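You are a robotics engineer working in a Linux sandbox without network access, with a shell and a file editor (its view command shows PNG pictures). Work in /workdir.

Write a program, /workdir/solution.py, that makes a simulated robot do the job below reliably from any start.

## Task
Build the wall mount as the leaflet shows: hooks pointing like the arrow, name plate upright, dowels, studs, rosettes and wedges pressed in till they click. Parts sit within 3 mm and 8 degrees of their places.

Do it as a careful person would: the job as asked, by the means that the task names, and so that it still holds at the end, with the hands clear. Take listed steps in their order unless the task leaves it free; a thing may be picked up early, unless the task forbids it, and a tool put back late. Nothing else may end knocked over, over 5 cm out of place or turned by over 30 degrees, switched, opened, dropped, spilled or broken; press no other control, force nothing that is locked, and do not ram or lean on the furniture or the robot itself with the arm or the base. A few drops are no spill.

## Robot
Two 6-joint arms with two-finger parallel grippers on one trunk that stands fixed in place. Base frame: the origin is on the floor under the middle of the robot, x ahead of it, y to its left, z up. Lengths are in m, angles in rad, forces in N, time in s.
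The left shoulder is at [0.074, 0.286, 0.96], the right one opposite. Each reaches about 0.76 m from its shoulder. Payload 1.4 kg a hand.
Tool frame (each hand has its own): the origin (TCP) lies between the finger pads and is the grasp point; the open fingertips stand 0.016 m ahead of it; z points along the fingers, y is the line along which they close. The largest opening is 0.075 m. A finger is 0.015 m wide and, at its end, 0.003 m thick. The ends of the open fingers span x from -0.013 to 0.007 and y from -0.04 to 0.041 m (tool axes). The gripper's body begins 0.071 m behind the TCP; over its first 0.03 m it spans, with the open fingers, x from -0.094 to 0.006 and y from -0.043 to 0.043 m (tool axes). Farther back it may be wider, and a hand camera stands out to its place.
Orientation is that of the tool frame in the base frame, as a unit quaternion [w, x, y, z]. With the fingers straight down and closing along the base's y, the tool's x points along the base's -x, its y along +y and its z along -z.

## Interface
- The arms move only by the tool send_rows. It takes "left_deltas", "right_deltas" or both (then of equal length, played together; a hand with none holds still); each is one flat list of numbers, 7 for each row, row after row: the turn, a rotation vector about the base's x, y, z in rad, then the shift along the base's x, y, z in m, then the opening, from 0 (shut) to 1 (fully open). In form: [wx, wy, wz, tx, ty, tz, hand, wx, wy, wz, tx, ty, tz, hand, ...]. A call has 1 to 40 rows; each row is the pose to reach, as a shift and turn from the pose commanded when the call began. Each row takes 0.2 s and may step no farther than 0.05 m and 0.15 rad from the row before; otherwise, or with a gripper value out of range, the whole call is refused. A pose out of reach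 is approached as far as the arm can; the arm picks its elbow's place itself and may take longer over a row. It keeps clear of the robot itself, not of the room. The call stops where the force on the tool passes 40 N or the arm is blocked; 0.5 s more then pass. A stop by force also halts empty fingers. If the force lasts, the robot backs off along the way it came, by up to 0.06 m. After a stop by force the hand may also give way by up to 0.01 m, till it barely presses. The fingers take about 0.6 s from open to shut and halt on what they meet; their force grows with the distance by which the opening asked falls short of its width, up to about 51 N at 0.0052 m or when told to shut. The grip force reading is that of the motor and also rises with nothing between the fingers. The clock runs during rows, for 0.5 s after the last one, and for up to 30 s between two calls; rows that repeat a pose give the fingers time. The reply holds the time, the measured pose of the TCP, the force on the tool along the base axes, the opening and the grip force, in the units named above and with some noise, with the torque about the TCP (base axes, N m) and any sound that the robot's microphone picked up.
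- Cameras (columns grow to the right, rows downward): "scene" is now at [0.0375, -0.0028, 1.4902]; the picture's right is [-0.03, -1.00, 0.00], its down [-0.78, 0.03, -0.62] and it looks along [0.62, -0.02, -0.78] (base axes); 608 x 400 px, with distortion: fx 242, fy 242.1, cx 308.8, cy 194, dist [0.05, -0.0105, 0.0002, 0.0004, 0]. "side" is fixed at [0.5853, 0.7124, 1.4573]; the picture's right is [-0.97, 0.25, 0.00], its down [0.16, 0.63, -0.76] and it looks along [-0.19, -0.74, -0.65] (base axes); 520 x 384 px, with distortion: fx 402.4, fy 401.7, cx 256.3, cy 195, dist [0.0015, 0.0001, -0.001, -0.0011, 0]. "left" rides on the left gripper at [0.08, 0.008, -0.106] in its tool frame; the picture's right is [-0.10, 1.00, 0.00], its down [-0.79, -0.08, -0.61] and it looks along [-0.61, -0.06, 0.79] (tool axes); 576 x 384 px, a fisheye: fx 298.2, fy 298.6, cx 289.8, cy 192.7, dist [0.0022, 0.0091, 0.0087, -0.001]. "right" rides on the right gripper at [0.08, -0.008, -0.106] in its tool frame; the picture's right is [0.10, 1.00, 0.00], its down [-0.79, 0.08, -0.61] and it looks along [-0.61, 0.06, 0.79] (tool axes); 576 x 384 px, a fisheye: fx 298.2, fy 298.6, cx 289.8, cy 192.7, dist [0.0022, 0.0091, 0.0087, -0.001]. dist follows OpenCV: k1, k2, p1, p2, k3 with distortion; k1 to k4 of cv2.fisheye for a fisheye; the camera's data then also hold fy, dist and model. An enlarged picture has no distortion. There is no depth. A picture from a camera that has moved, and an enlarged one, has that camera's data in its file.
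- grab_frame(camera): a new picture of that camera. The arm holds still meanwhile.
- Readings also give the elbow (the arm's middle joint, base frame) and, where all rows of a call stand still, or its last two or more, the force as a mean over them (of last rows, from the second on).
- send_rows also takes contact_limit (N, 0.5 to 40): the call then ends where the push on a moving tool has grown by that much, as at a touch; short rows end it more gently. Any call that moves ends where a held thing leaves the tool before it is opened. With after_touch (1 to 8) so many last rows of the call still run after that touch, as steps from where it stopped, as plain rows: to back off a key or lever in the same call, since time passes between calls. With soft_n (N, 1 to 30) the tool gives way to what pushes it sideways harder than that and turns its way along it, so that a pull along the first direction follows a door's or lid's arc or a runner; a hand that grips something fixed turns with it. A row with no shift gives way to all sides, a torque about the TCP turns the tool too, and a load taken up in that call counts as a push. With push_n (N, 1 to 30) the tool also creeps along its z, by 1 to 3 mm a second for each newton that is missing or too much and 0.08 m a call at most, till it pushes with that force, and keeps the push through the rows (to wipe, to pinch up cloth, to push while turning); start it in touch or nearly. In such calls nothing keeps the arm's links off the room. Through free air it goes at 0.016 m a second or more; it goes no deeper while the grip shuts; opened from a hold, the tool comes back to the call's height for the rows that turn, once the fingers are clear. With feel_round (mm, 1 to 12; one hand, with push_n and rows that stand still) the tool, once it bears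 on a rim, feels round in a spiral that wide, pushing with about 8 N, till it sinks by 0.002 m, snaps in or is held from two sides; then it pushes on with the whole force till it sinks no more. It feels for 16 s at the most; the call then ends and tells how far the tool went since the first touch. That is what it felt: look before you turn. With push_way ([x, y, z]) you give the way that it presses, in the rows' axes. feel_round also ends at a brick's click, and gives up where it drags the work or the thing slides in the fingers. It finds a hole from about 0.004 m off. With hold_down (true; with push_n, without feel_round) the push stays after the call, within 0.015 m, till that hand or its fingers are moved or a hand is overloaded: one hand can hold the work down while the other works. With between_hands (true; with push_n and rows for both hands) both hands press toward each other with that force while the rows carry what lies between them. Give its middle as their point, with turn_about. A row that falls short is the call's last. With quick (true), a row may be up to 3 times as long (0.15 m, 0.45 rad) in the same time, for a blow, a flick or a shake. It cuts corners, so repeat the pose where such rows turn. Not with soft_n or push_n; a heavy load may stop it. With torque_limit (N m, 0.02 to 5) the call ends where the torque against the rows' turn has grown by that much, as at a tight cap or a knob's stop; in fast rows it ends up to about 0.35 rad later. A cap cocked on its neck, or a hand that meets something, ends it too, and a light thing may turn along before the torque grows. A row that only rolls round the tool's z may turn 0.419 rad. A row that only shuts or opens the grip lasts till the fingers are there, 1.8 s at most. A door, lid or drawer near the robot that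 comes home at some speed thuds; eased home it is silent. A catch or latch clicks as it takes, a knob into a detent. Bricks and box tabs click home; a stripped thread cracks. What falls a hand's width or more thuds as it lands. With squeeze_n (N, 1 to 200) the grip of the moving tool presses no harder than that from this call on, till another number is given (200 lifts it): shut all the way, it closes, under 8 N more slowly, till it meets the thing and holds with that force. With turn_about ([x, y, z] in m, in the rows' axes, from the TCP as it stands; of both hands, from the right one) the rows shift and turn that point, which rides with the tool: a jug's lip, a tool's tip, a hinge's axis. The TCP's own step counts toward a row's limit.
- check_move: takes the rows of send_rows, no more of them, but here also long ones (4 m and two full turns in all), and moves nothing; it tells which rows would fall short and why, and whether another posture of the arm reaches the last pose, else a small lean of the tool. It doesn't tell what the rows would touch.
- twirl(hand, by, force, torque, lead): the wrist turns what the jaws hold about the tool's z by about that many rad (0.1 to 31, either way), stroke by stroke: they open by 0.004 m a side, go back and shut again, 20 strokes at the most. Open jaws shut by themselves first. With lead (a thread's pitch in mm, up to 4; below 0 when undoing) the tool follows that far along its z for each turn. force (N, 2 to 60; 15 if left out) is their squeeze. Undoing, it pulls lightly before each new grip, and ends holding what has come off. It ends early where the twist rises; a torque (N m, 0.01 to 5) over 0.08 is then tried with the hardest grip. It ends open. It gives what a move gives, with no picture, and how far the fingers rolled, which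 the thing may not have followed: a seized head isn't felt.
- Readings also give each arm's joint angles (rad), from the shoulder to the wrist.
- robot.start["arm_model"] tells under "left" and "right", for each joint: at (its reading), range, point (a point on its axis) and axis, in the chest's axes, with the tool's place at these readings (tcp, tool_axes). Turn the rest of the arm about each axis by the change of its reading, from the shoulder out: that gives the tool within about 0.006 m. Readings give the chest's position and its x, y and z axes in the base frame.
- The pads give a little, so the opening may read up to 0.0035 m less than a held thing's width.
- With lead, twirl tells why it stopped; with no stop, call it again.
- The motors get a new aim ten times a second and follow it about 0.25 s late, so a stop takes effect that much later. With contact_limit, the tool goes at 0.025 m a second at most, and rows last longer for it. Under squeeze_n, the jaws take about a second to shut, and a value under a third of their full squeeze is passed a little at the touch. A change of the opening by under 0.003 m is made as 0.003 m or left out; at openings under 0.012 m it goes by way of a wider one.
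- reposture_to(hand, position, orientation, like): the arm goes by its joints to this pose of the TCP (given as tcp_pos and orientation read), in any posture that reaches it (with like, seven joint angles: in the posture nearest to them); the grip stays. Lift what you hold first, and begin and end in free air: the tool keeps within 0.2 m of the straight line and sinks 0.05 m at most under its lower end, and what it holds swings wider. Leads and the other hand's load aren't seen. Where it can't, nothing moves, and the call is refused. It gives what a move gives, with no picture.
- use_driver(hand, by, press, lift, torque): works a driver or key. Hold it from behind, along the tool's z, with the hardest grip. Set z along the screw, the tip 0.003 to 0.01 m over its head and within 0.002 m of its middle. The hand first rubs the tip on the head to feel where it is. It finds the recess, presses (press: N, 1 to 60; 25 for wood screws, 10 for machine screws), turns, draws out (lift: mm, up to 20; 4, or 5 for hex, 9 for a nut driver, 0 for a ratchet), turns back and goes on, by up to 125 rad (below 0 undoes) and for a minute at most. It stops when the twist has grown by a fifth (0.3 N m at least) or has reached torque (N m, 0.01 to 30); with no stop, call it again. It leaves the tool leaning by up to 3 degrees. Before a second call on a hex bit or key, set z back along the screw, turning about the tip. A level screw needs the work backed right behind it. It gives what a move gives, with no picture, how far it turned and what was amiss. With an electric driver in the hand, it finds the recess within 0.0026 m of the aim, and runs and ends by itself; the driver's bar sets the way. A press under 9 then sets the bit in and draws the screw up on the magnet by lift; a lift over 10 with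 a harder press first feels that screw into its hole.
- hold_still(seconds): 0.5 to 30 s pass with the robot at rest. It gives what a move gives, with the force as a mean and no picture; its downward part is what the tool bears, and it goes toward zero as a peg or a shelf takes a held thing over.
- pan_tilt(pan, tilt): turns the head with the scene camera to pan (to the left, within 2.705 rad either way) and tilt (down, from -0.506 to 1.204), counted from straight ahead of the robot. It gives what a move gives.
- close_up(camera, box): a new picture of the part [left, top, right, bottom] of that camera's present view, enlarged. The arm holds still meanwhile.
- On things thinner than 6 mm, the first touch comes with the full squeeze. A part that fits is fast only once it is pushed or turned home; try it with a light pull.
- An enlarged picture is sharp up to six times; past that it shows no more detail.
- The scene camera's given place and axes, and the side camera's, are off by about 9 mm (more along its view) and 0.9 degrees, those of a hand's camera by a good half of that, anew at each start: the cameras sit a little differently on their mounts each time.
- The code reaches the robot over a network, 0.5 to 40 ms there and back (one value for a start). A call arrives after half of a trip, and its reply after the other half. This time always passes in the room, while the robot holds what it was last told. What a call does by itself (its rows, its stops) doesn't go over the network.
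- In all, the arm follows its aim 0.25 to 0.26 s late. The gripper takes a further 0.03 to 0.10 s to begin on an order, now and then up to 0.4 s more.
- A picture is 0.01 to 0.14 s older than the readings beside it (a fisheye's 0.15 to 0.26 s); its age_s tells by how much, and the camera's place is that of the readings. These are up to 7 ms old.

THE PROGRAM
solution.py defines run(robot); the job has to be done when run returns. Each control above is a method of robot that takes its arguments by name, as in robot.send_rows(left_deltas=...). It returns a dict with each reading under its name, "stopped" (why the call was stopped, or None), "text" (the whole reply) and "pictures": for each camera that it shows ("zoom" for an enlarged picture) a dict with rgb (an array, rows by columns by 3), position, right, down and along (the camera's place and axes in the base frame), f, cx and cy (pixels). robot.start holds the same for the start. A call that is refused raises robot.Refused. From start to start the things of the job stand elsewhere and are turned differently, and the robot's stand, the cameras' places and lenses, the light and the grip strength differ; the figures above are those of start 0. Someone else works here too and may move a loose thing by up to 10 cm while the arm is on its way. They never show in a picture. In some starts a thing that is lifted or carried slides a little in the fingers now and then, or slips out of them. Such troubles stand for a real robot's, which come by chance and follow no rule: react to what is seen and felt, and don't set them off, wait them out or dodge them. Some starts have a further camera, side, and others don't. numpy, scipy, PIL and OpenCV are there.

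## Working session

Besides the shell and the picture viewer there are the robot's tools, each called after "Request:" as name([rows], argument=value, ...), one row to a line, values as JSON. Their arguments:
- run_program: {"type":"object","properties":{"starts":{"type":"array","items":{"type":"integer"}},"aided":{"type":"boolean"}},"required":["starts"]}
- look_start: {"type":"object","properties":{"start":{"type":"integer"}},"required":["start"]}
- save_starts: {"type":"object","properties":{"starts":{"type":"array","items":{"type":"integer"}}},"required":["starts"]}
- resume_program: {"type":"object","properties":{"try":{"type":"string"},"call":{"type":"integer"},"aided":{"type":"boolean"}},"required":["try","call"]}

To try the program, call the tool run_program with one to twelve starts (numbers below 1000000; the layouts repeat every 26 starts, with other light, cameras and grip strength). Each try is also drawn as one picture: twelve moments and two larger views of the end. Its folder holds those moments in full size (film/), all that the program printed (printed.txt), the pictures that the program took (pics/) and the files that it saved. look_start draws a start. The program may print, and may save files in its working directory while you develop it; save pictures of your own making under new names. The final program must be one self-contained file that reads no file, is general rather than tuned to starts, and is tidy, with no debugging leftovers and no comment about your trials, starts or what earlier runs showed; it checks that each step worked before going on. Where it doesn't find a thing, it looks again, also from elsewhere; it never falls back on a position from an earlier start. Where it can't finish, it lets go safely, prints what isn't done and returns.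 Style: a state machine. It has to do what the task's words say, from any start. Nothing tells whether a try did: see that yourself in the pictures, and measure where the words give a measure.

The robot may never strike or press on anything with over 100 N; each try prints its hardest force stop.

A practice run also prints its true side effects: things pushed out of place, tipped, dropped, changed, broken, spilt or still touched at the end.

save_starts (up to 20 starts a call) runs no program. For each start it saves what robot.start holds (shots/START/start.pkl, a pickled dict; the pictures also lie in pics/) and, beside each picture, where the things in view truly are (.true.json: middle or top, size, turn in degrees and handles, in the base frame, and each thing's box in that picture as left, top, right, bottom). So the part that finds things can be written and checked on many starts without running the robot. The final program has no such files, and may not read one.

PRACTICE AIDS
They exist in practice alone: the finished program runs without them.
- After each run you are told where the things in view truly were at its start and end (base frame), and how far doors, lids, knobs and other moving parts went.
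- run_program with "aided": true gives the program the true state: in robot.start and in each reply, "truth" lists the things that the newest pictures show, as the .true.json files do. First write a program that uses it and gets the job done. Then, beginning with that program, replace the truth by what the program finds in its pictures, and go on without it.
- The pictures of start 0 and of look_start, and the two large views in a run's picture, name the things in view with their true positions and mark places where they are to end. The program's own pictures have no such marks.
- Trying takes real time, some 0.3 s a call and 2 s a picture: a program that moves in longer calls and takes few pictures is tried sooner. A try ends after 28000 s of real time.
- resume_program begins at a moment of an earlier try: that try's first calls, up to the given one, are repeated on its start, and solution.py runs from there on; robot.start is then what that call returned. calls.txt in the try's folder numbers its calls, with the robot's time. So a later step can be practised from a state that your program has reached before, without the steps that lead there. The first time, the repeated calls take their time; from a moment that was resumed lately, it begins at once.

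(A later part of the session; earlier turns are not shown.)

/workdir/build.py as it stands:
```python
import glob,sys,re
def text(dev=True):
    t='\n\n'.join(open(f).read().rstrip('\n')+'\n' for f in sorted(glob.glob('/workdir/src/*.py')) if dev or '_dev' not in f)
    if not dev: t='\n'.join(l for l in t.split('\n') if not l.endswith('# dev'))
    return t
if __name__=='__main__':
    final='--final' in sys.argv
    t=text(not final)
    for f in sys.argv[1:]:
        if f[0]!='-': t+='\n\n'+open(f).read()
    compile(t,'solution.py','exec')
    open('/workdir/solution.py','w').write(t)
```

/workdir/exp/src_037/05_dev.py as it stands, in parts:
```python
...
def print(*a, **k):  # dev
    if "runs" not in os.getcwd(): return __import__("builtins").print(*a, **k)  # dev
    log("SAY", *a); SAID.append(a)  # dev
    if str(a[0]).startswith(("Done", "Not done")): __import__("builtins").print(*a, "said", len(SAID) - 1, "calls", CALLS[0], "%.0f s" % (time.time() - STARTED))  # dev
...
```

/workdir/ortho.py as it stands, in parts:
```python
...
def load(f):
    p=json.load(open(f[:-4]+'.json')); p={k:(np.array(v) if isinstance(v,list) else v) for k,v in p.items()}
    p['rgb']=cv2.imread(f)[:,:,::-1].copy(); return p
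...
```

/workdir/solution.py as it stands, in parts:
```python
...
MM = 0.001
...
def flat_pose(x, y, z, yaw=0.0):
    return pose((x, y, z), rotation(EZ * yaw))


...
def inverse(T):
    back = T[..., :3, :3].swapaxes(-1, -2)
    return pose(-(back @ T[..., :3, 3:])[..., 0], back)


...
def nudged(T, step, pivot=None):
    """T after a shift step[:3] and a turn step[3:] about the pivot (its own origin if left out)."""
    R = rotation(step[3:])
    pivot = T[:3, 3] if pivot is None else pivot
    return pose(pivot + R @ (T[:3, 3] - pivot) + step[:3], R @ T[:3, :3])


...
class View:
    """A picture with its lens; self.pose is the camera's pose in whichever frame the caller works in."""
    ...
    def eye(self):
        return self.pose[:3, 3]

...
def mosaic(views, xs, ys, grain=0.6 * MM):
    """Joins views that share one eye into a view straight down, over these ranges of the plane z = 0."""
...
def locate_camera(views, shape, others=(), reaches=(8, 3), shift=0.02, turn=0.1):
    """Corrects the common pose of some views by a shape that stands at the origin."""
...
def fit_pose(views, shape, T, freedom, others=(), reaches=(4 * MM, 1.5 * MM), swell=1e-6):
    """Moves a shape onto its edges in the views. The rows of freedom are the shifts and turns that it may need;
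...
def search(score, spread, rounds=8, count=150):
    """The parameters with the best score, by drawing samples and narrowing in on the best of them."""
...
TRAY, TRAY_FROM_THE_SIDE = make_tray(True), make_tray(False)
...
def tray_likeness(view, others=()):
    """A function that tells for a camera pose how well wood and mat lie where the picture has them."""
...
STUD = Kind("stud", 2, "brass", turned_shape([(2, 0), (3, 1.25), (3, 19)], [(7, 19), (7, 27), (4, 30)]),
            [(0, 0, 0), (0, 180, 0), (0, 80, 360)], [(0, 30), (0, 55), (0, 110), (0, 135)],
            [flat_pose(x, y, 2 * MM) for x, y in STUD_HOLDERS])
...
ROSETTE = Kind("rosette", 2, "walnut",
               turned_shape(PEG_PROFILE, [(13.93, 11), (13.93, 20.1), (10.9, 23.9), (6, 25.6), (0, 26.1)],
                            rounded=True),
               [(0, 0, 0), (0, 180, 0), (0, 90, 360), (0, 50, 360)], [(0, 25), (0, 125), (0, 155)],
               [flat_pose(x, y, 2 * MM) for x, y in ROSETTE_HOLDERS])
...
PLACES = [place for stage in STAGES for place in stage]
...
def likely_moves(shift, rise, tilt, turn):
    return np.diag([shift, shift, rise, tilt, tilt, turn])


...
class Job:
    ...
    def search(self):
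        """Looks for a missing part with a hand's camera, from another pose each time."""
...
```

```bash
cd /workdir && sed -n 1760,1850p runs/037_start278/log.txt | grep -vE "^look|lag \[|grab_frame|close_up|^confirm" | cut -c1-170; echo -----; sed -n 110,200p runs/037_start277/log.txt | grep -vE "^look|lag \[|grab_frame|close_up|^confirm" | cut -c1-170
```

```text
== GRASP wedge 1672 s, cpu 248, 476 MB
  #697 t1089 right 9 {'contact_limit': 15} at [ -32.8 -378.    34.2] F [0.2, -0.1, 0.6] gap 31.7/0
miss [-1.0 -1.6 0.1 | -0.3 -0.2 0.0]
  #699 t1092 right 10 {'contact_limit': 15} at [ -30.8 -377.4   35. ] F [0.7, -0.1, 0.9] gap 31.7/0
miss [1.0 -0.6 1.0 | -0.1 0.2 -0.3]
  #701 t1095 right 10 {'contact_limit': 15} at [ -33.  -376.4   32.7] F [0.6, -0.3, -0.6] gap 31.7/0
miss [-1.3 0.5 -1.4 | 0.1 0.1 -0.1]
  #703 t1096 right 2  at [ -32.4 -375.7   33.2] F [-0.8, 0.2, 0.3] gap 16.8/59
== CARRY wedge 1685 s, cpu 249, 476 MB
  #705 t1104 right 37  at [-74.   74.4  82.6] F [0.0, 0.0, 0.0] gap 16.8/59
== ALIGN wedge 1696 s, cpu 249, 476 MB
held [0.5 0.6 0.0 | -0.9 -0.1 0.6] 0.94 0.985 moved at [-60.2  75.5  47.9] axis [ 0.3 -1. ]
guide batten [0.3 -0.7 1.2 | -2.1 0.2 0.3] 44 0.182
SAY align: the batten does not show in its place
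== RECOVER wedge 1700 s, cpu 250, 476 MB
  #708 t1106 right 2  at [-74.   74.4  82.6] F [-0.8, -0.6, 0.4] gap 16.8/59
release at [ -95.    -225.588    3.7  ] -25/121 False
== CARRY wedge 1702 s, cpu 251, 476 MB
  #709 t1114 right 35  at [-112.2 -195.5   32.4] F [-0.8, -0.4, 0.2] gap 16.8/59
== ALIGN wedge 1714 s, cpu 251, 476 MB
held [0.1 0.0 -0.1 | 0.2 -0.0 0.0] 0.962 0.986 moved at [ -95.1 -224.3   18.1] axis [-28.6  49.6]
miss [-0.1 1.2 11.4 | 0.6 -0.2 -0.0]
  #712 t1118 right 11 {'contact_limit': 12} at [-112.1 -195.4   20.6] F [-0.8, 0.3, 0.0] gap 16.8/59
held [0.1 -0.0 -0.1 | 0.0 0.1 0.0] 0.979 0.986 still at [ -95.1 -224.7    6.3] axis [-28.7  49.6]
miss [-0.1 0.9 -0.4 | 0.2 -0.0 0.0]
== ENTER wedge 1726 s, cpu 252, 476 MB
== PUSH wedge 1726 s, cpu 252, 476 MB
  #715 t1121 right 8 {'contact_limit': 16} at [-111.5 -196.8   18.2] F [0.0, 1.0, 0.2] gap 16.8/59
held [0.0 -0.0 -0.1 | -0.1 0.1 -0.0] 0.984 0.986 still at [ -94.5 -226.2    4.4] axis [-28.7  49.6]
== RELEASE wedge 1735 s, cpu 253, 476 MB
  #718 t1123 right 6  at [-114.6 -192.3   31.1] F [0.0, -0.2, -0.7] gap 23.7/0
== CHECK wedge 1738 s, cpu 253, 476 MB
refit wedge [-0.0 -0.4 0.1 | 0.0 -0.1 -0.5] 0.916 at [ -94.5 -226.6    3.8]
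== SURVEY wedge 1741 s, cpu 253, 476 MB
  #721 t1130 right 27  at [-236.4 -468.6  286.8] F [0.2, -0.3, -0.5] gap 23.7/0
tray at [0.0 0.0 -0.0 | 0.0 0.0 0.0] 0.772
== PLAN None 1753 s, cpu 256, 476 MB
== EXAMINE batten 1753 s, cpu 256, 476 MB
examine left +0/30 [ 13.55   82.248 102.216]
  #727 t1137 left 22  at [ 13.8  82.4 103.6] F [0.7, -0.4, 0.8] gap 74.5/0
== CHECK batten 1757 s, cpu 256, 476 MB
refit batten [-0.6 0.0 1.1 | 4.0 -0.3 -0.1] 0.721 at [-0.  74.5 21.3]
off by [-0.0 -0.5 2.3 | 1.9 -0.1 -0.0]
placed batten [-0.0 -0.5 2.3 | 1.9 -0.1 -0.0] home False
== PLAN batten 1759 s, cpu 257, 476 MB
== EXAMINE hook 1759 s, cpu 257, 476 MB
examine left +0/-120 [-37.1    62.01  129.266]
  #729 t1139 left 2  at [ 13.1  82.4 108.2] F [-0.7, 0.3, -0.7] gap 74.5/0
  #730 t1145 left 26  at [-37.4  61.6 128.7] F [-0.7, 1.2, 0.0] gap 74.5/0
-----
  #41 t80 right 19  at [ -98.7 -248.7  147.8] F [1.2, 0.1, -0.1] gap 74.8/0
  #43 t85 right 16  at [ -49.7 -300.3  139.4] F [0.5, 0.4, -0.2] gap 74.8/0
== PLAN None 128 s, cpu 31, 440 MB
route dowel 1.462 [(1, [79.0, -75.0, 6.0], 1.0)]
plan right 1.462 width 12.0 ('+25/-30', 7.0, array([ 127.3, -295.3,  -11. ])) ('+25/30', 7.0, array([ 79., -75.,   6.])) grip [-3.742 -0.    33.392]
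== APPROACH dowel 129 s, cpu 32, 440 MB
  #45 t90 right 13  at [ 115.  -287.5   97.7] F [-1.5, -0.2, 0.1] gap 25.8/0
refit dowel [-1.2 0.8 3.9 | -0.6 -1.7 -4.1] 0.447 at [ 126.1 -294.5   -7. ]
SAY The dowel is not where it was taken to be.
    dowel [0.3, 0.3, -0.3, -0.31, -0.34, -0.36, -0.39, -0.4, 0.26, 0.26]
== SURVEY dowel 140 s, cpu 36, 440 MB
  #48 t100 right 22  at [-291.3 -475.6  287.8] F [-0.8, -0.1, -0.6] gap 25.8/0
tray at [-0.0 -0.0 0.0 | -0.0 0.0 0.0] 0.816
    dowel [0.57, 0.4, 0.13, -0.04, -0.05, -0.08, -0.09, 0.63, 0.34]
found dowel 0.635 [ 139.3 -299.8    4.6] [-0.64  0.3   0.71] 153.979
== PLAN None 153 s, cpu 41, 440 MB
== EXAMINE dowel 153 s, cpu 41, 440 MB
examine right -20/120 [ 119.431 -265.354   69.929]
  #54 t110 right 26  at [ 117.3 -266.8   70.6] F [2.0, 1.0, -0.7] gap 74.8/0
== CHECK dowel 158 s, cpu 41, 440 MB
refit dowel [-0.6 -0.8 0.1 | 0.2 -4.3 11.5] 0.067 at [ 149.6 -305.8   -7.3]
SAY The dowel is not where it was taken to be.
    dowel [1.11]
found dowel 1.109 [ 118.4 -290.9   17. ] [ 0. -0.  1.] 0.036
== PLAN dowel 166 s, cpu 45, 440 MB
route dowel 1.387 [(1, [79.0, -75.0, 6.0], 1.0)]
plan right 1.387 width 12.0 ('+25/45', 7.0, array([ -18.9, -418.3,    0. ])) ('+25/30', 7.0, array([ 79., -75.,   6.])) grip [-3.742 -0.    33.392]
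== APPROACH dowel 167 s, cpu 46, 440 MB
  #57 t120 right 18  at [ -30.1 -429.8  106.1] F [0.1, -0.8, -0.5] gap 25.8/0
refit dowel [0.4 0.6 -0.1 | 0.2 -0.2 0.0] 0.721 at [ -18.5 -417.8   -0.1]
  #60 t125 right 7 {'contact_limit': 20} at [ -29.7 -428.2   58.8] F [0.3, 0.6, -0.2] gap 25.8/0
```

```bash
cd /workdir && python3 build.py --final && python3 exp/lint.py solution.py | head -5; cp solution.py exp/final_038.py; md5sum solution.py; grep -nE "# dev|log\(|snap\(|FAKE|DROP\[|open\(|pickle|truth|import " solution.py | grep -v "np.log(" ; sed -n 1,30p solution.py
```

```text
once: ['align', 'approach', 'calibrate', 'carry', 'grasp', 'plan', 'prepare', 'release', 'survey']
undefined: []
unused in take_out {'free'}
attrs never read: set()
3075 lines; longest [120, 120, 120, 120, 120, 120, 120, 120] over 125: 0
c3e7bc1e891a7c213e7f8b933a0686ab  solution.py
2:import enum
3:import functools
4:import itertools
5:import re
6:from collections import Counter, namedtuple
7:from types import SimpleNamespace
9:import cv2
10:import numpy as np
11:from scipy.ndimage import median_filter
12:from scipy.optimize import least_squares
13:from scipy.spatial import ConvexHull, cKDTree
14:from scipy.spatial.transform import Rotation
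1303:# Tones are log(red / green), log(blue / green) and log(green) under white light: their means and spreads.
"""Builds the wall mount of the leaflet with two arms."""
import enum
import functools
import itertools
import re
from collections import Counter, namedtuple
from types import SimpleNamespace

import cv2
import numpy as np
from scipy.ndimage import median_filter
from scipy.optimize import least_squares
from scipy.spatial import ConvexHull, cKDTree
from scipy.spatial.transform import Rotation

MM = 0.001
DEG = np.pi / 180
EX, EY, EZ = np.eye(3)
HANDS = ("left", "right")


# ---------------------------------------------------------------- poses

def unit(v):
    v = np.asarray(v, float)
    return v / np.maximum(np.linalg.norm(v, axis=-1, keepdims=True), 1e-12)


def rotation(vector):
    vector = np.asarray(vector, float)
```

Request:
run_program(starts=[1019,1022,1023,1026,1033,1034,1035,1037])

```text
start 1019: the program ran to its end; ended at 1592 s after 1034 calls; force stops 0; side effects: none; picture: runs/038_start1019/film.png
truly, at the start (base frame, m): walnut batten middle [0.568, 0.343, 0.758], turned -90.0 degrees; pine hook middle [0.405, 0.428, 0.786], turned 159.0 degrees; pine hook middle [0.546, 0.432, 0.786], turned 50.0 degrees; walnut batten middle [0.517, -0.145, 0.758], turned 84.0 degrees; pine hook middle [0.41, 0.152, 0.786], turned -83.0 degrees; pine hook middle [0.672, 0.513, 0.786], turned 104.0 degrees; name plate middle [0.423, 0.343, 0.755], turned -67.0 degrees; maple dowel middle [0.39, -0.28, 0.768], turned 132.0 degrees; maple dowel middle [0.537, -0.304, 0.768], turned -96.0 degrees; maple dowel middle [0.589, -0.33, 0.757], turned -33.0 degrees; maple dowel middle [0.688, -0.185, 0.768], turned 57.0 degrees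; red wedge middle [0.443, -0.28, 0.769], turned -90.0 degrees; red wedge middle [0.513, -0.28, 0.769], turned -90.0 degrees; red wedge middle [0.583, -0.28, 0.769], turned -90.0 degrees; red wedge middle [0.653, -0.28, 0.769], turned -90.0 degrees; brass stud middle [0.406, 0.485, 0.766], turned 58.0 degrees
truly, at the end (base frame, m): walnut batten middle [0.589, 0.173, 0.777], turned -90.0 degrees; pine hook middle [0.642, 0.022, 0.805], turned -89.0 degrees; pine hook middle [0.56, 0.173, 0.805], turned -90.0 degrees; walnut batten middle [0.589, 0.023, 0.777], turned 90.0 degrees; pine hook middle [0.642, 0.173, 0.805], turned -90.0 degrees; pine hook middle [0.56, 0.023, 0.805], turned -90.0 degrees; name plate middle [0.589, 0.098, 0.774], turned -90.0 degrees; maple dowel middle [0.668, 0.173, 0.774], turned -169.0 degrees; maple dowel middle [0.668, 0.023, 0.774], turned -96.0 degrees; maple dowel middle [0.51, 0.023, 0.774], turned 42.0 degrees; maple dowel middle [0.51, 0.173, 0.774], turned 69.0 degrees; red wedge middle [0.536, 0.023, 0.788], turned -90.0 degrees; red wedge middle [0.536, 0.173, 0.788], turned 90.0 degrees; red wedge middle [0.618, 0.173, 0.788], turned -90.0 degrees; red wedge middle [0.618, 0.023, 0.788], turned -89.0 degrees; brass stud middle [0.589, 0.129, 0.775], turned 148.0 degrees
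carry: the left hand did not get through: stopped in row 30 (left hand): the held thing left the tool; the commanded pose is now the measured one
The hook has left the fingers.
Done.

start 1022: the program ran to its end; ended at 1557 s after 1007 calls; force stops 0; side effects: none; picture: runs/038_start1022/film.png
truly, at the start (base frame, m): walnut batten middle [0.568, 0.343, 0.758], turned -90.0 degrees; pine hook middle [0.66, 0.486, 0.786], turned 25.0 degrees; pine hook middle [0.443, 0.311, 0.786], turned 3.0 degrees; walnut batten middle [0.568, -0.147, 0.758], turned -90.0 degrees; pine hook middle [0.547, 0.457, 0.786], turned 1.0 degrees; pine hook middle [0.399, 0.479, 0.786], turned -94.0 degrees; name plate middle [0.421, 0.13, 0.755], turned -176.0 degrees; maple dowel middle [0.457, -0.239, 0.768], turned 160.0 degrees; maple dowel middle [0.434, -0.315, 0.768], turned -129.0 degrees; maple dowel middle [0.683, -0.301, 0.768], turned 71.0 degrees; maple dowel middle [0.692, -0.147, 0.768], turned 174.0 degrees; red wedge middle [0.443, -0.28, 0.769], turned -90.0 degrees; red wedge middle [0.513, -0.28, 0.769], turned -90.0 degrees; red wedge middle [0.583, -0.28, 0.769], turned -90.0 degrees; red wedge middle [0.653, -0.28, 0.769], turned -90.0 degrees; brass stud middle [0.402, -0.012, 0.766], turned -6.0 degrees
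truly, at the end (base frame, m): walnut batten middle [0.589, 0.173, 0.777], turned -90.0 degrees; pine hook middle [0.56, 0.023, 0.805], turned -90.0 degrees; pine hook middle [0.642, 0.173, 0.805], turned -90.0 degrees; walnut batten middle [0.589, 0.023, 0.777], turned -90.0 degrees; pine hook middle [0.56, 0.173, 0.805], turned -90.0 degrees; pine hook middle [0.642, 0.023, 0.805], turned -90.0 degrees; name plate middle [0.588, 0.098, 0.774], turned -90.0 degrees; maple dowel middle [0.668, 0.173, 0.774], turned -140.0 degrees; maple dowel middle [0.668, 0.023, 0.774], turned -114.0 degrees; maple dowel middle [0.51, 0.173, 0.774], turned 102.0 degrees; maple dowel middle [0.51, 0.023, 0.774], turned 159.0 degrees; red wedge middle [0.536, 0.023, 0.788], turned -90.0 degrees; red wedge middle [0.536, 0.173, 0.788], turned -90.0 degrees; red wedge middle [0.618, 0.173, 0.788], turned -90.0 degrees; red wedge middle [0.618, 0.023, 0.788], turned -90.0 degrees; brass stud middle [0.589, 0.129, 0.775], turned 162.0 degrees
Done.

start 1023: the program ran to its end; ended at 1313 s after 820 calls; force stops 0; side effects: none; picture: runs/038_start1023/film.png
truly, at the start (base frame, m): walnut batten middle [0.568, 0.293, 0.758], turned -90.0 degrees; pine hook middle [0.553, 0.396, 0.786], turned 64.0 degrees; pine hook middle [0.611, 0.363, 0.786], turned -90.0 degrees; walnut batten middle [0.568, -0.197, 0.758], turned -90.0 degrees; pine hook middle [0.525, 0.517, 0.749], turned -126.0 degrees; pine hook middle [0.637, 0.468, 0.786], turned -14.0 degrees; name plate middle [0.4, 0.046, 0.755], turned -29.0 degrees; maple dowel middle [0.379, -0.248, 0.757], turned 108.0 degrees; maple dowel middle [0.411, -0.336, 0.768], turned 122.0 degrees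; maple dowel middle [0.617, -0.298, 0.768], turned 53.0 degrees; maple dowel middle [0.719, -0.184, 0.757], turned -162.0 degrees; red wedge middle [0.443, -0.33, 0.769], turned -90.0 degrees; red wedge middle [0.513, -0.33, 0.769], turned -90.0 degrees; red wedge middle [0.583, -0.33, 0.769], turned -90.0 degrees; red wedge middle [0.653, -0.33, 0.769], turned -90.0 degrees; brass stud middle [0.449, 0.325, 0.766], turned 53.0 degrees
truly, at the end (base frame, m): walnut batten middle [0.589, 0.124, 0.777], turned -90.0 degrees; pine hook middle [0.559, 0.124, 0.805], turned -90.0 degrees; pine hook middle [0.642, 0.124, 0.805], turned -90.0 degrees; walnut batten middle [0.588, -0.027, 0.777], turned -90.0 degrees; pine hook middle [0.56, -0.027, 0.805], turned -90.0 degrees; pine hook middle [0.642, -0.027, 0.805], turned -90.0 degrees; name plate middle [0.588, 0.047, 0.774], turned -90.0 degrees; maple dowel middle [0.668, 0.123, 0.774], turned 153.0 degrees; maple dowel middle [0.51, -0.027, 0.774], turned 152.0 degrees; maple dowel middle [0.51, 0.123, 0.774], turned 69.0 degrees; maple dowel middle [0.668, -0.027, 0.774], turned -146.0 degrees; red wedge middle [0.536, -0.027, 0.788], turned -90.0 degrees; red wedge middle [0.535, 0.123, 0.788], turned -90.0 degrees; red wedge middle [0.617, 0.123, 0.788], turned -90.0 degrees; red wedge middle [0.618, -0.027, 0.788], turned -90.0 degrees; brass stud middle [0.589, 0.079, 0.775], turned -66.0 degrees
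Done.

start 1026: the program ran to its end; ended at 1268 s after 791 calls; force stops 0; side effects: none; picture: runs/038_start1026/film.png
truly, at the start (base frame, m): walnut batten middle [0.515, 0.152, 0.758], turned -82.0 degrees; pine hook middle [0.431, 0.278, 0.786], turned 5.0 degrees; pine hook middle [0.547, 0.281, 0.786], turned 126.0 degrees; walnut batten middle [0.568, -0.347, 0.758], turned -90.0 degrees; pine hook middle [0.663, 0.26, 0.786], turned 15.0 degrees; pine hook middle [0.688, 0.314, 0.786], turned -122.0 degrees; name plate middle [0.4, -0.123, 0.755], turned -98.0 degrees; maple dowel middle [0.649, -0.532, 0.757], turned -37.0 degrees; maple dowel middle [0.472, -0.193, 0.768], turned 129.0 degrees; maple dowel middle [0.392, -0.424, 0.768], turned -141.0 degrees; maple dowel middle [0.697, -0.33, 0.768], turned 179.0 degrees; red wedge middle [0.443, -0.48, 0.769], turned -90.0 degrees; red wedge middle [0.513, -0.48, 0.769], turned -90.0 degrees; red wedge middle [0.583, -0.48, 0.769], turned -90.0 degrees; red wedge middle [0.653, -0.48, 0.769], turned -90.0 degrees; brass stud middle [0.418, 0.011, 0.766], turned 132.0 degrees
truly, at the end (base frame, m): walnut batten middle [0.589, -0.027, 0.777], turned -90.0 degrees; pine hook middle [0.642, -0.177, 0.805], turned -90.0 degrees; pine hook middle [0.56, -0.177, 0.805], turned -90.0 degrees; walnut batten middle [0.589, -0.177, 0.777], turned -90.0 degrees; pine hook middle [0.56, -0.027, 0.805], turned -90.0 degrees; pine hook middle [0.642, -0.027, 0.805], turned -90.0 degrees; name plate middle [0.589, -0.102, 0.774], turned -90.0 degrees; maple dowel middle [0.51, -0.027, 0.774], turned -9.0 degrees; maple dowel middle [0.668, -0.027, 0.774], turned 68.0 degrees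; maple dowel middle [0.668, -0.177, 0.774], turned 174.0 degrees; maple dowel middle [0.51, -0.177, 0.774], turned 119.0 degrees; red wedge middle [0.536, -0.027, 0.788], turned -90.0 degrees; red wedge middle [0.536, -0.177, 0.788], turned -90.0 degrees; red wedge middle [0.618, -0.177, 0.788], turned -90.0 degrees; red wedge middle [0.618, -0.027, 0.788], turned -90.0 degrees; brass stud middle [0.589, -0.071, 0.775], turned 11.0 degrees
The plate is off its place.
Done.

start 1033: the program ran to its end; ended at 1346 s after 834 calls; force stops 0; side effects: none; picture: runs/038_start1033/film.png
truly, at the start (base frame, m): walnut batten middle [0.518, 0.243, 0.758], turned -90.0 degrees; pine hook middle [0.417, 0.416, 0.786], turned -94.0 degrees; pine hook middle [0.383, 0.204, 0.786], turned 19.0 degrees; walnut batten middle [0.518, -0.247, 0.758], turned -90.0 degrees; pine hook middle [0.606, 0.382, 0.786], turned -145.0 degrees; pine hook middle [0.39, 0.263, 0.786], turned 69.0 degrees; name plate middle [0.342, -0.014, 0.755], turned -96.0 degrees; maple dowel middle [0.402, -0.105, 0.768], turned 152.0 degrees; maple dowel middle [0.483, -0.344, 0.768], turned 104.0 degrees; maple dowel middle [0.385, -0.21, 0.768], turned 70.0 degrees; maple dowel middle [0.68, -0.302, 0.757], turned 133.0 degrees; red wedge middle [0.393, -0.38, 0.769], turned -90.0 degrees; red wedge middle [0.463, -0.38, 0.769], turned -90.0 degrees; red wedge middle [0.533, -0.38, 0.769], turned -90.0 degrees; red wedge middle [0.603, -0.38, 0.769], turned -90.0 degrees; brass stud middle [0.42, 0.129, 0.766], turned -100.0 degrees
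truly, at the end (base frame, m): walnut batten middle [0.538, 0.073, 0.777], turned -90.0 degrees; pine hook middle [0.509, 0.073, 0.805], turned -90.0 degrees; pine hook middle [0.591, -0.077, 0.805], turned -89.0 degrees; walnut batten middle [0.538, -0.077, 0.777], turned -90.0 degrees; pine hook middle [0.509, -0.077, 0.805], turned -90.0 degrees; pine hook middle [0.591, 0.073, 0.805], turned -90.0 degrees; name plate middle [0.538, -0.002, 0.774], turned -90.0 degrees; maple dowel middle [0.617, 0.073, 0.774], turned 114.0 degrees; maple dowel middle [0.617, -0.077, 0.774], turned 179.0 degrees; maple dowel middle [0.459, -0.077, 0.774], turned 87.0 degrees; maple dowel middle [0.459, 0.073, 0.774], turned 132.0 degrees; red wedge middle [0.485, 0.073, 0.788], turned -90.0 degrees; red wedge middle [0.485, -0.077, 0.788], turned -90.0 degrees; red wedge middle [0.567, -0.077, 0.788], turned -89.0 degrees; red wedge middle [0.567, 0.073, 0.788], turned -91.0 degrees; brass stud middle [0.538, 0.029, 0.775], turned 80.0 degrees
Done.

start 1034: the program ran to its end; ended at 1541 s after 936 calls; force stops 0; side effects: none; picture: runs/038_start1034/film.png
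truly, at the start (base frame, m): walnut batten middle [0.568, 0.193, 0.758], turned -90.0 degrees; pine hook middle [0.416, 0.208, 0.786], turned -101.0 degrees; pine hook middle [0.652, 0.428, 0.749], turned 121.0 degrees; walnut batten middle [0.472, -0.308, 0.758], turned 86.0 degrees; pine hook middle [0.439, 0.385, 0.753], turned 87.0 degrees; pine hook middle [0.555, 0.31, 0.786], turned 64.0 degrees; name plate middle [0.43, -0.052, 0.755], turned -90.0 degrees; maple dowel middle [0.435, -0.47, 0.768], turned 36.0 degrees; maple dowel middle [0.464, -0.255, 0.768], turned 126.0 degrees; maple dowel middle [0.659, -0.464, 0.768], turned 145.0 degrees; maple dowel middle [0.721, -0.166, 0.757], turned 7.0 degrees; red wedge middle [0.443, -0.43, 0.769], turned -90.0 degrees; red wedge middle [0.513, -0.43, 0.769], turned -90.0 degrees; red wedge middle [0.583, -0.43, 0.769], turned -90.0 degrees; red wedge middle [0.653, -0.43, 0.769], turned -90.0 degrees; brass stud middle [0.483, 0.235, 0.766], turned -158.0 degrees
truly, at the end (base frame, m): walnut batten middle [0.589, 0.022, 0.777], turned -90.0 degrees; pine hook middle [0.642, 0.022, 0.805], turned -89.0 degrees; pine hook middle [0.56, -0.128, 0.805], turned -90.0 degrees; walnut batten middle [0.589, -0.128, 0.777], turned 90.0 degrees; pine hook middle [0.642, -0.127, 0.805], turned -89.0 degrees; pine hook middle [0.56, 0.022, 0.805], turned -90.0 degrees; name plate middle [0.589, -0.052, 0.774], turned -90.0 degrees; maple dowel middle [0.51, -0.127, 0.774], turned -55.0 degrees; maple dowel middle [0.668, 0.023, 0.774], turned 141.0 degrees; maple dowel middle [0.668, -0.127, 0.774], turned 160.0 degrees; maple dowel middle [0.51, 0.023, 0.774], turned -9.0 degrees; red wedge middle [0.536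, 0.023, 0.788], turned -90.0 degrees; red wedge middle [0.536, -0.127, 0.788], turned -90.0 degrees; red wedge middle [0.618, 0.023, 0.788], turned -89.0 degrees; red wedge middle [0.618, -0.127, 0.788], turned -89.0 degrees; brass stud middle [0.589, -0.021, 0.775], turned 126.0 degrees
Done.

start 1035: the program ran to its end; ended at 1620 s after 977 calls; force stops 0; side effects: none; picture: runs/038_start1035/film.png
truly, at the start (base frame, m): walnut batten middle [0.568, 0.343, 0.758], turned -90.0 degrees; pine hook middle [0.424, 0.461, 0.786], turned -126.0 degrees; pine hook middle [0.421, 0.398, 0.786], turned 103.0 degrees; walnut batten middle [0.395, -0.307, 0.758], turned -7.0 degrees; pine hook middle [0.509, 0.469, 0.786], turned 101.0 degrees; pine hook middle [0.457, 0.571, 0.749], turned -145.0 degrees; name plate middle [0.43, 0.098, 0.755], turned -90.0 degrees; maple dowel middle [0.407, 0.022, 0.768], turned 54.0 degrees; maple dowel middle [0.593, -0.341, 0.746], turned 0.0 degrees; maple dowel middle [0.553, -0.173, 0.768], turned -21.0 degrees; maple dowel middle [0.734, -0.209, 0.757], turned 65.0 degrees; red wedge middle [0.443, -0.28, 0.769], turned -90.0 degrees; red wedge middle [0.513, -0.28, 0.769], turned -90.0 degrees; red wedge middle [0.583, -0.28, 0.769], turned -90.0 degrees; red wedge middle [0.653, -0.28, 0.769], turned -90.0 degrees; brass stud middle [0.526, 0.41, 0.766], turned -133.0 degrees
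truly, at the end (base frame, m): walnut batten middle [0.588, 0.173, 0.777], turned -90.0 degrees; pine hook middle [0.641, 0.174, 0.805], turned -90.0 degrees; pine hook middle [0.642, 0.023, 0.805], turned -90.0 degrees; walnut batten middle [0.589, 0.023, 0.777], turned -90.0 degrees; pine hook middle [0.559, 0.173, 0.805], turned -90.0 degrees; pine hook middle [0.56, 0.022, 0.805], turned -90.0 degrees; name plate middle [0.588, 0.099, 0.774], turned -90.0 degrees; maple dowel middle [0.667, 0.173, 0.774], turned 40.0 degrees; maple dowel middle [0.51, 0.023, 0.774], turned -179.0 degrees; maple dowel middle [0.668, 0.023, 0.774], turned -5.0 degrees; maple dowel middle [0.509, 0.173, 0.774], turned 88.0 degrees; red wedge middle [0.536, 0.023, 0.788], turned -90.0 degrees; red wedge middle [0.535, 0.173, 0.788], turned -90.0 degrees; red wedge middle [0.617, 0.173, 0.788], turned -90.0 degrees; red wedge middle [0.618, 0.023, 0.788], turned -90.0 degrees; brass stud middle [0.588, 0.129, 0.775], turned -177.0 degrees
No hand can take the dowel as it lies.
Done.

start 1037: the program ran to its end; ended at 1233 s after 778 calls; force stops 0; side effects: none; picture: runs/038_start1037/film.png
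truly, at the start (base frame, m): walnut batten middle [0.518, 0.143, 0.758], turned -90.0 degrees; pine hook middle [0.358, 0.234, 0.786], turned 63.0 degrees; pine hook middle [0.643, 0.308, 0.786], turned 137.0 degrees; walnut batten middle [0.518, -0.347, 0.758], turned -90.0 degrees; pine hook middle [0.575, 0.304, 0.786], turned 121.0 degrees; pine hook middle [0.52, 0.204, 0.786], turned -44.0 degrees; name plate middle [0.38, -0.102, 0.755], turned -90.0 degrees; maple dowel middle [0.394, -0.314, 0.768], turned -127.0 degrees; maple dowel middle [0.653, -0.506, 0.768], turned -135.0 degrees; maple dowel middle [0.542, -0.45, 0.768], turned 72.0 degrees; maple dowel middle [0.669, -0.395, 0.757], turned -48.0 degrees; red wedge middle [0.393, -0.48, 0.769], turned -90.0 degrees; red wedge middle [0.463, -0.48, 0.769], turned -90.0 degrees; red wedge middle [0.533, -0.48, 0.769], turned -90.0 degrees; red wedge middle [0.603, -0.48, 0.769], turned -90.0 degrees; brass stud middle [0.343, -0.305, 0.766], turned 157.0 degrees
truly, at the end (base frame, m): walnut batten middle [0.538, -0.028, 0.777], turned -90.0 degrees; pine hook middle [0.592, -0.178, 0.805], turned -90.0 degrees; pine hook middle [0.509, -0.027, 0.805], turned -89.0 degrees; walnut batten middle [0.538, -0.178, 0.777], turned -90.0 degrees; pine hook middle [0.51, -0.178, 0.805], turned -90.0 degrees; pine hook middle [0.591, -0.027, 0.805], turned -89.0 degrees; name plate middle [0.539, -0.103, 0.774], turned -90.0 degrees; maple dowel middle [0.618, -0.177, 0.774], turned -157.0 degrees; maple dowel middle [0.617, -0.027, 0.774], turned -106.0 degrees; maple dowel middle [0.46, -0.177, 0.774], turned 117.0 degrees; maple dowel middle [0.459, -0.027, 0.774], turned -34.0 degrees; red wedge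 middle [0.485, -0.027, 0.788], turned -90.0 degrees; red wedge middle [0.486, -0.177, 0.788], turned -91.0 degrees; red wedge middle [0.568, -0.177, 0.788], turned -90.0 degrees; red wedge middle [0.567, -0.027, 0.788], turned -89.0 degrees; brass stud middle [0.538, -0.071, 0.775], turned 7.0 degrees
Done.
```

```bash
cd /workdir; ls runs/038_start1019 runs/038_start1019/film; ls runs/038_start1019/pics | wc -l; ls runs/038_start1019/pics | tail -12; tail -5 runs/038_start1019/calls.txt | cut -c1-220; grep -ciE "snap|click" runs/038_start*/calls.txt; python3 -c "
from PIL import Image;import glob
print(Image.open('runs/038_start1019/film.png').size,[ (f,Image.open(f).size) for f in sorted(glob.glob('runs/038_start1019/film/*.png'))][-3:])"
```

```text
runs/038_start1019:
calls.txt
film
film.png
pics
printed.txt
solution.py

runs/038_start1019/film:
00_0s.png
01_71s.png
02_137s.png
03_264s.png
04_386s.png
05_544s.png
06_728s.png
07_848s.png
08_978s.png
09_1221s.png
10_1413s.png
11_1592s.png
1302
987_left.json
987_left.png
988_zoom.json
988_zoom.png
990_left.json
990_left.png
992_left.json
992_left.png
996_left.json
996_left.png
998_left.json
998_left.png
1030 1592.3 s close_up
1031 1592.3 s close_up
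1032 1592.3 s close_up
1033 1592.3 s close_up
1034 1592.3 s grab_frame
runs/038_start1019/calls.txt:0
runs/038_start1022/calls.txt:0
runs/038_start1023/calls.txt:0
runs/038_start1026/calls.txt:0
runs/038_start1033/calls.txt:0
runs/038_start1034/calls.txt:0
runs/038_start1035/calls.txt:0
runs/038_start1037/calls.txt:0
(1280, 1000) [('runs/038_start1019/film/09_1221s.png', (640, 400)), ('runs/038_start1019/film/10_1413s.png', (640, 400)), ('runs/038_start1019/film/11_1592s.png', (640, 400))]
```

```bash
cd /workdir && cat > exp/endviews.py <<'E'
# board as the head camera's last close-ups show it, straight from above, for each try of a run
from lib import *
import json
from PIL import Image
ims=[]
for run in sorted(glob.glob('runs/%s_start*'%sys.argv[1])):
    fs=sorted(glob.glob(run+'/pics/*_zoom.json'),key=lambda f:int(f.split('/')[-1].split('_')[0]))[-4:]
    views=[]
    for f in fs:
        d=json.load(open(f));d['rgb']=np.array(Image.open(f[:-4]+'png').convert('RGB'));views.append(d)
    big=np.vstack([np.hstack([cv2.resize(v['rgb'],(640,420)) for v in views[k:k+2]]) for k in (0,2)])
    ims.append((run,views))
print({k:(v if k!='rgb' else v.shape) for k,v in ims[0][1][0].items()})
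pickle.dump(ims,open('v/ends.pkl','wb'))
E
./py exp/endviews.py 038; grep -n "def overview" -A28 src/60_rig.py; grep -n "^def mosaic" -A16 src/30_views.py
```

```text
{'position': [0.0305, -0.0001, 1.4819], 'right': [-0.0011, -1.0, 0.0], 'down': [-0.8424, 0.0009, -0.5388], 'along': [0.5388, -0.0006, -0.8424], 'f': 999.1, 'cx': -48.7, 'cy': 214.4, 'age_s': 0.025, 'rgb': (397, 608, 3)}
185:    def overview(self):
186-        """A view straight down on the table, joined from the head camera's close-ups; None without the tray."""
187-        boxes = [box_corners((-0.24, 0.2), (y - 0.165, y + 0.165), [0]) for y in (-0.39, -0.13, 0.13, 0.39)]
188-        views = [self.close_up("scene", self.head, box, 60) for box in boxes]
189-        wide = self.picture("scene")
190-        if not self.follow_tray(views):
191-            return None
192-        for view in [wide] + views:
193-            view.pose = self.head.pose
194-        return mosaic([wide] + views, (-0.26, 0.3), (-0.62, 0.62))
195-
196-    def follow_tray(self, views):
197-        """Lets the work frame go along with the tray if it has slid. Returns whether these views show the tray."""
198-        T, weights = fit_pose(views, TRAY, np.eye(4), likely_moves(5 * MM, 1e-6, 1e-6, 1 * DEG), (),
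199-                              (8 * MM, 4 * MM, 2 * MM))
200-        far, turn = apart(T, np.eye(4))
201-        log("tray at", short(difference(T, np.eye(4))), weights.mean())  # dev
202-        if far + 0.3 * turn > 1.5 * MM and weights.mean() > 0.4:
203-            self.head.pose = inverse(T) @ self.head.pose
204-            for arm in self.arms:
205-                arm.base = inverse(T) @ arm.base
206-        return weights.mean() > 0.3
207-
208-    def look(self, arm, things=(), held=(), pressing=False):
209-        """A picture of the hand's camera, placed by the tray in it, or by the readings where the tray doesn't show.
210-
211-        Things and held list (shape, pose) pairs that may hide the tray, the latter in the tool frame.
212-        """
213-        view = self.picture(arm.hand)
81:def mosaic(views, xs, ys, grain=0.6 * MM):
82-    """Joins views that share one eye into a view straight down, over these ranges of the plane z = 0."""
83-    eye = views[0].eye
84-    x, y = np.meshgrid(np.arange(xs[1], xs[0], -grain), np.arange(ys[1], ys[0], -grain), indexing="ij")
85-    spots = np.stack([x, y, np.zeros_like(x)], -1)[::8, ::8]
86-    rgb, depth = np.zeros((len(spots) * 8 - 8, spots.shape[1] * 8 - 8, 3), np.uint8), 0
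87-    grid = np.stack(np.meshgrid(np.arange(rgb.shape[1]), np.arange(rgb.shape[0])), -1).astype(np.float32) / 8
88-    for view in views:
89-        pixels = cv2.remap(view.project(spots).astype(np.float32), grid, None, cv2.INTER_LINEAR)
90-        inside = np.minimum(pixels, view.size - 1 - pixels).min(-1) * view.focal[0] ** 3
91-        piece = cv2.remap(view.rgb, pixels, None, cv2.INTER_CUBIC)
92-        shared = (np.minimum(inside, depth) > 0)[::6, ::6]
93-        shared &= piece[::6, ::6, 1] > 10
94-        gain = np.median(rgb[::6, ::6][shared] / (piece[::6, ::6][shared] + 0.5), axis=0) if shared.any() else 1
95-        rgb[inside > depth] = np.minimum(piece[inside > depth] * gain, 255)
96-        depth = np.maximum(depth, inside)
97-    return View({"rgb": rgb, "f": eye[2] / grain, "cx": (ys[1] - eye[1]) / grain + 0.5,
```

View /workdir/runs/038_start1019/film.png

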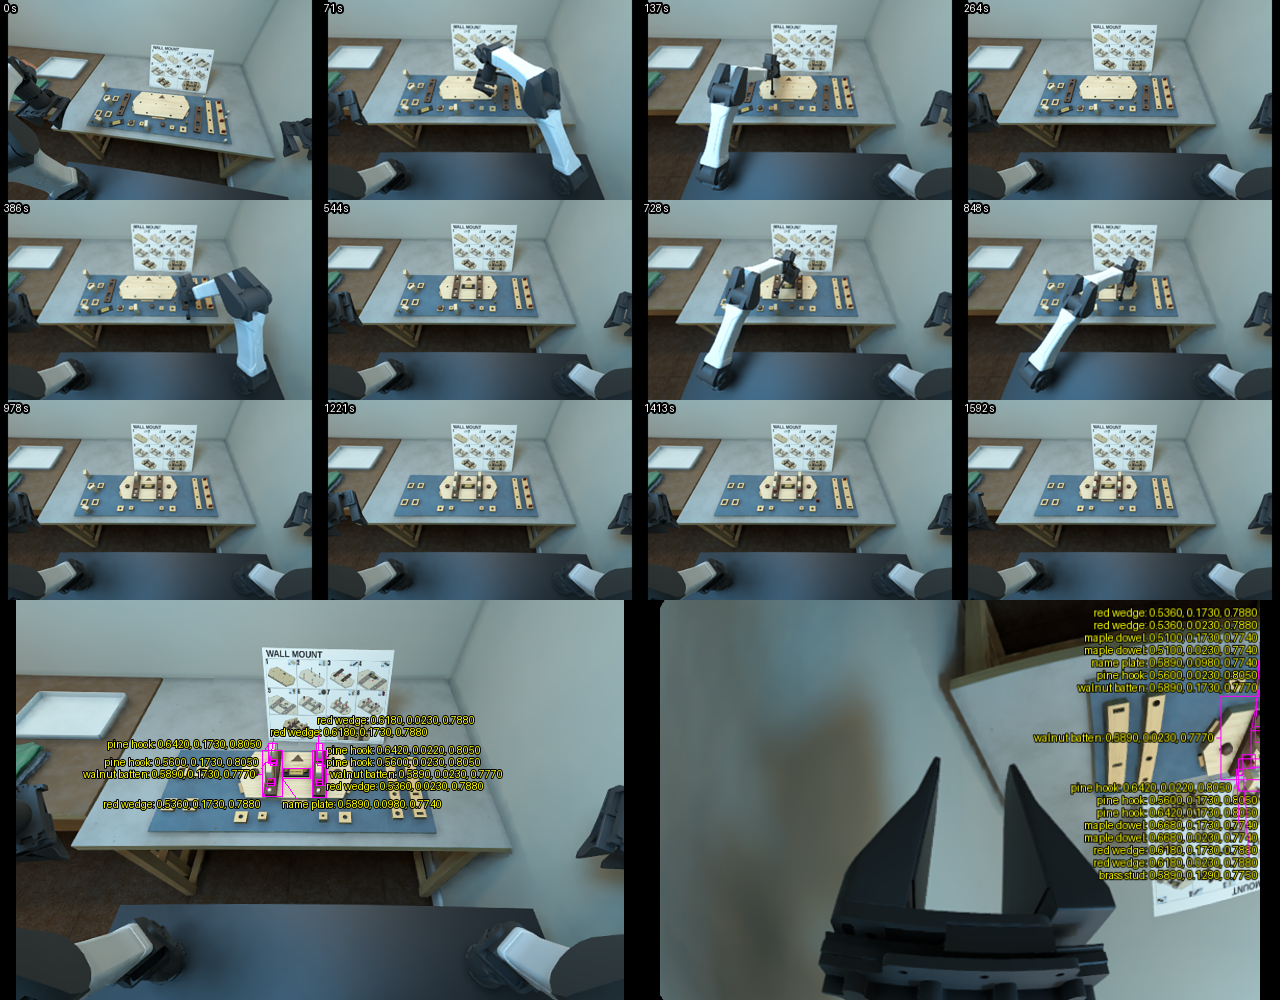

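```bash
cd /workdir && sed -n 1,45p src/30_views.py; grep -n "def find_tray" -A24 src/60_rig.py
```

```text
# ---------------------------------------------------------------- pictures

Outline = namedtuple("Outline", "points out contour bright")
LINEAR = (np.arange(256, dtype=np.float32) / 255) ** 2.2


class View:
    """A picture with its lens; self.pose is the camera's pose in whichever frame the caller works in."""

    def __init__(self, picture):
        self.rgb = picture["rgb"]
        self.size = np.array(self.rgb.shape[1::-1])
        self.focal = np.array([picture["f"], picture.get("fy", picture["f"])])
        self.middle = np.array([picture["cx"], picture["cy"]]) - 0.5
        self.fisheye = picture.get("model") == "fisheye"
        self.bend = np.asarray(picture.get("dist", np.zeros(5)), float)
        axes = np.column_stack([picture[k] for k in ("right", "down", "along")])
        self.told = pose(picture["position"], Rotation.from_matrix(axes).as_matrix())
        self.pose = self.told.copy()
        self.blurs = {}
        self.faint = 0.15
        self.shot, self.picture = CALLS[0], {k: v for k, v in picture.items() if k != "rgb"}  # dev

    @property
    def eye(self):
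        return self.pose[:3, 3]

    def project(self, points, camera=None):
        camera = self.pose if camera is None else camera
        v = (np.asarray(points) - camera[:3, 3]) @ camera[:3, :3]
        k = self.bend
        if self.fisheye:
            off = np.maximum(np.hypot(v[..., 0], v[..., 1]), 1e-12)
            angle = np.minimum(np.arctan2(off, v[..., 2]), 1.5)
            s = angle * angle
            flat = v[..., :2] * (angle * (1 + s * (k[0] + s * (k[1] + s * (k[2] + s * k[3])))) / off)[..., None]
        else:
            flat = v[..., :2] / np.maximum(v[..., 2:], 1e-4)
            if k.any():
                s = np.minimum((flat * flat).sum(-1, keepdims=True), 3)
                flat = flat * (1 + s * (k[0] + s * k[1]))
        return flat * self.focal + self.middle

    def scale_at(self, point):
        """Pixels to the metre at a point's distance."""
148:    def find_tray(self):
149-        """Sets the work frame by the head camera. Returns whether the tray was found."""
150-        wide = self.picture("scene")
151-        wide.pose = inverse(flat_pose(0.52, 0, 0.751)) @ wide.told
152-        likeness, seen = tray_likeness(wide), wide.pose
153-        tries = [flat_pose(x, y, 0, yaw) @ seen for x in np.arange(-0.2, 0.2, 0.02)
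154-                 for y in np.arange(-0.24, 0.25, 0.02) for yaw in np.arange(-3, 4) * 5 * DEG]
155-        wide.pose = max(tries, key=likeness)
156-        likeness, seen = tray_likeness(wide), wide.pose
157-        step, _ = search(lambda x: likeness(nudged(seen, x, np.zeros(3))), np.repeat([0.012, 0.02], 3))
158-        wide.pose = nudged(seen, step, np.zeros(3))
159-        locate_camera([wide], TRAY, reaches=(4, 2))
160-        views = [self.close_up("scene", wide, box_corners(MAT[:2], y, [0]), 60) for y in ((-0.42, 0), (0, 0.42))]
161-        _, weights = locate_camera(views, TRAY, reaches=(8, 4, 2))
162-        base = views[0].pose @ inverse(views[0].told)
163-        wide.pose = base @ wide.told
164-        self.head = wide
165-        origin = inverse(base)[:3, 3]
166-        for arm in self.arms:
167-            arm.base = inverse(flat_pose(*origin, -yaw_of(base)))
168-        log("tray", origin, yaw_of(base) / DEG, weights.mean())  # dev
169-        return weights.mean() > 0.4
170-
171-    def find_fingers(self, arm):
172-        """Measures how the hand's camera sits, if the fingers show well enough."""
```

```bash
cd /workdir && python3 build.py >/dev/null && cp solution.py /tmp/dev_sol.py && cp exp/final_038.py solution.py && md5sum solution.py && cat build.py | tail -12 && cat > exp/endviews.py <<'E'
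# the board in the head camera's last close-ups of each try, with rosettes and studs measured
from lib import *
import lib,json
lib.log=lambda *a:None
from PIL import Image
def load(f):
    d=json.load(open(f));d['rgb']=np.array(Image.open(f[:-4]+'png').convert('RGB'));return View(d)
def last(run,name,n): return [load(f) for f in sorted(glob.glob(run+'/pics/*_%s.json'%name),key=lambda f:int(f.split('/')[-1].split('_')[0]))[-n:]]
ims=[]
for run in sorted(glob.glob('runs/%s_start*'%sys.argv[1])):
    views,wide=last(run,'zoom',4),last(run,'scene',1)[0]
    wide.pose=inverse(flat_pose(0.52,0,0.751))@wide.told
    likeness,seen=tray_likeness(wide),wide.pose
    wide.pose=max([flat_pose(x,y,0,0)@seen for x in np.arange(-0.2,0.2,0.01) for y in np.arange(-0.24,0.25,0.01)],key=likeness)
    likeness,seen=tray_likeness(wide),wide.pose
    wide.pose=nudged(seen,search(lambda x:likeness(nudged(seen,x,np.zeros(3))),np.repeat([0.012,0.02],3))[0],np.zeros(3))
    things=[(p.kind.shape,p.pose) for p in PLACES]
    locate_camera([wide],TRAY,things,reaches=(4,2))
    for v in views: v.pose=wide.pose
    w=locate_camera(views,TRAY,things,reaches=(8,4,2))[1];wide.pose=views[0].pose
    out=[]
    for p in PLACES:
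        if p.kind in (ROSETTE,STUD):
            others=[(TRAY,np.eye(4))]+[(q.kind.shape,q.pose) for q in PLACES if q is not p]
            T,s=fit_pose(views,p.kind.shape,p.pose,likely_moves(1*MM,2*MM,.01,1e-5),others,(3*MM,1.5*MM))
            out.append('%s %s %.2f'%(p.kind.name,((T-p.pose)[:3,3]/MM).round(1),s.mean()))
    print(run[5:],'tray %.2f'%w.mean(),' | '.join(out))
    im=mosaic([wide]+views,(-0.11,0.17),(-0.2,0.2),grain=.9*MM).rgb.copy()
    cv2.putText(im,run.split('start')[1],(3,15),0,.55,(255,255,0),2);ims.append(cv2.resize(im,(440,304)))
ims+=[ims[0]*0]*(-len(ims)%3)
cv2.imwrite('v/a.png',np.vstack([np.hstack(ims[k:k+3]) for k in range(0,len(ims),3)])[...,::-1])
E
timeout 400 ./py exp/endviews.py 038
```

```text
c3e7bc1e891a7c213e7f8b933a0686ab  solution.py
import glob,sys,re
def text(dev=True):
    t='\n\n'.join(open(f).read().rstrip('\n')+'\n' for f in sorted(glob.glob('/workdir/src/*.py')) if dev or '_dev' not in f)
    if not dev: t='\n'.join(l for l in t.split('\n') if not l.endswith('# dev'))
    return t
if __name__=='__main__':
    final='--final' in sys.argv
    t=text(not final)
    for f in sys.argv[1:]:
        if f[0]!='-': t+='\n\n'+open(f).read()
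    compile(t,'solution.py','exec')
    open('/workdir/solution.py','w').write(t)
038_start1019 tray 0.82 stud [ 0.3 -0.1  0.8] 0.56 | stud [-0.   0.4  1. ] 0.59 | rosette [ 0.4 -0.2  0.8] 0.96 | rosette [ 0.  -0.   0.4] 0.96
038_start1022 tray 0.80 stud [0.3 0.2 0.8] 0.53 | stud [0.2 0.2 0.9] 0.54 | rosette [ 0.2 -0.1  0.9] 0.95 | rosette [0.2 0.1 0.7] 0.94
038_start1023 tray 0.85 stud [ 0.2 -0.   0.8] 0.57 | stud [0.1 0.3 0.9] 0.52 | rosette [ 0.1 -0.1  0.5] 0.96 | rosette [0.3 0.  0.8] 0.96
038_start1026 tray 0.82 stud [ 0.1 -0.2  1. ] 0.44 | stud [0.3 0.2 0.7] 0.63 | rosette [0.3 0.1 0.7] 0.97 | rosette [0.2 0.2 0.4] 0.96
038_start1033 tray 0.89 stud [0.1 0.2 0.2] 0.51 | stud [0.2 0.1 0.3] 0.62 | rosette [-0.1  0.1  0.1] 0.97 | rosette [-0.   0.   0.5] 0.94
038_start1034 tray 0.82 stud [ 0.  -0.9  1.1] 0.42 | stud [ 0.3 -0.   0.8] 0.65 | rosette [ 0.2 -0.1  0.6] 0.96 | rosette [ 0.3 -0.   0.7] 0.96
038_start1035 tray 0.83 stud [0.2 0.1 0.5] 0.51 | stud [0.2 0.2 0.6] 0.55 | rosette [-0.1  0.   0.3] 0.94 | rosette [0.2 0.1 1. ] 0.93
038_start1037 tray 0.85 stud [ 0.3 -0.1  0.7] 0.53 | stud [ 0.2 -0.1  0.8] 0.60 | rosette [-0.  -0.2  0.1] 0.96 | rosette [ 0.4 -0.1  0.9] 0.95
```

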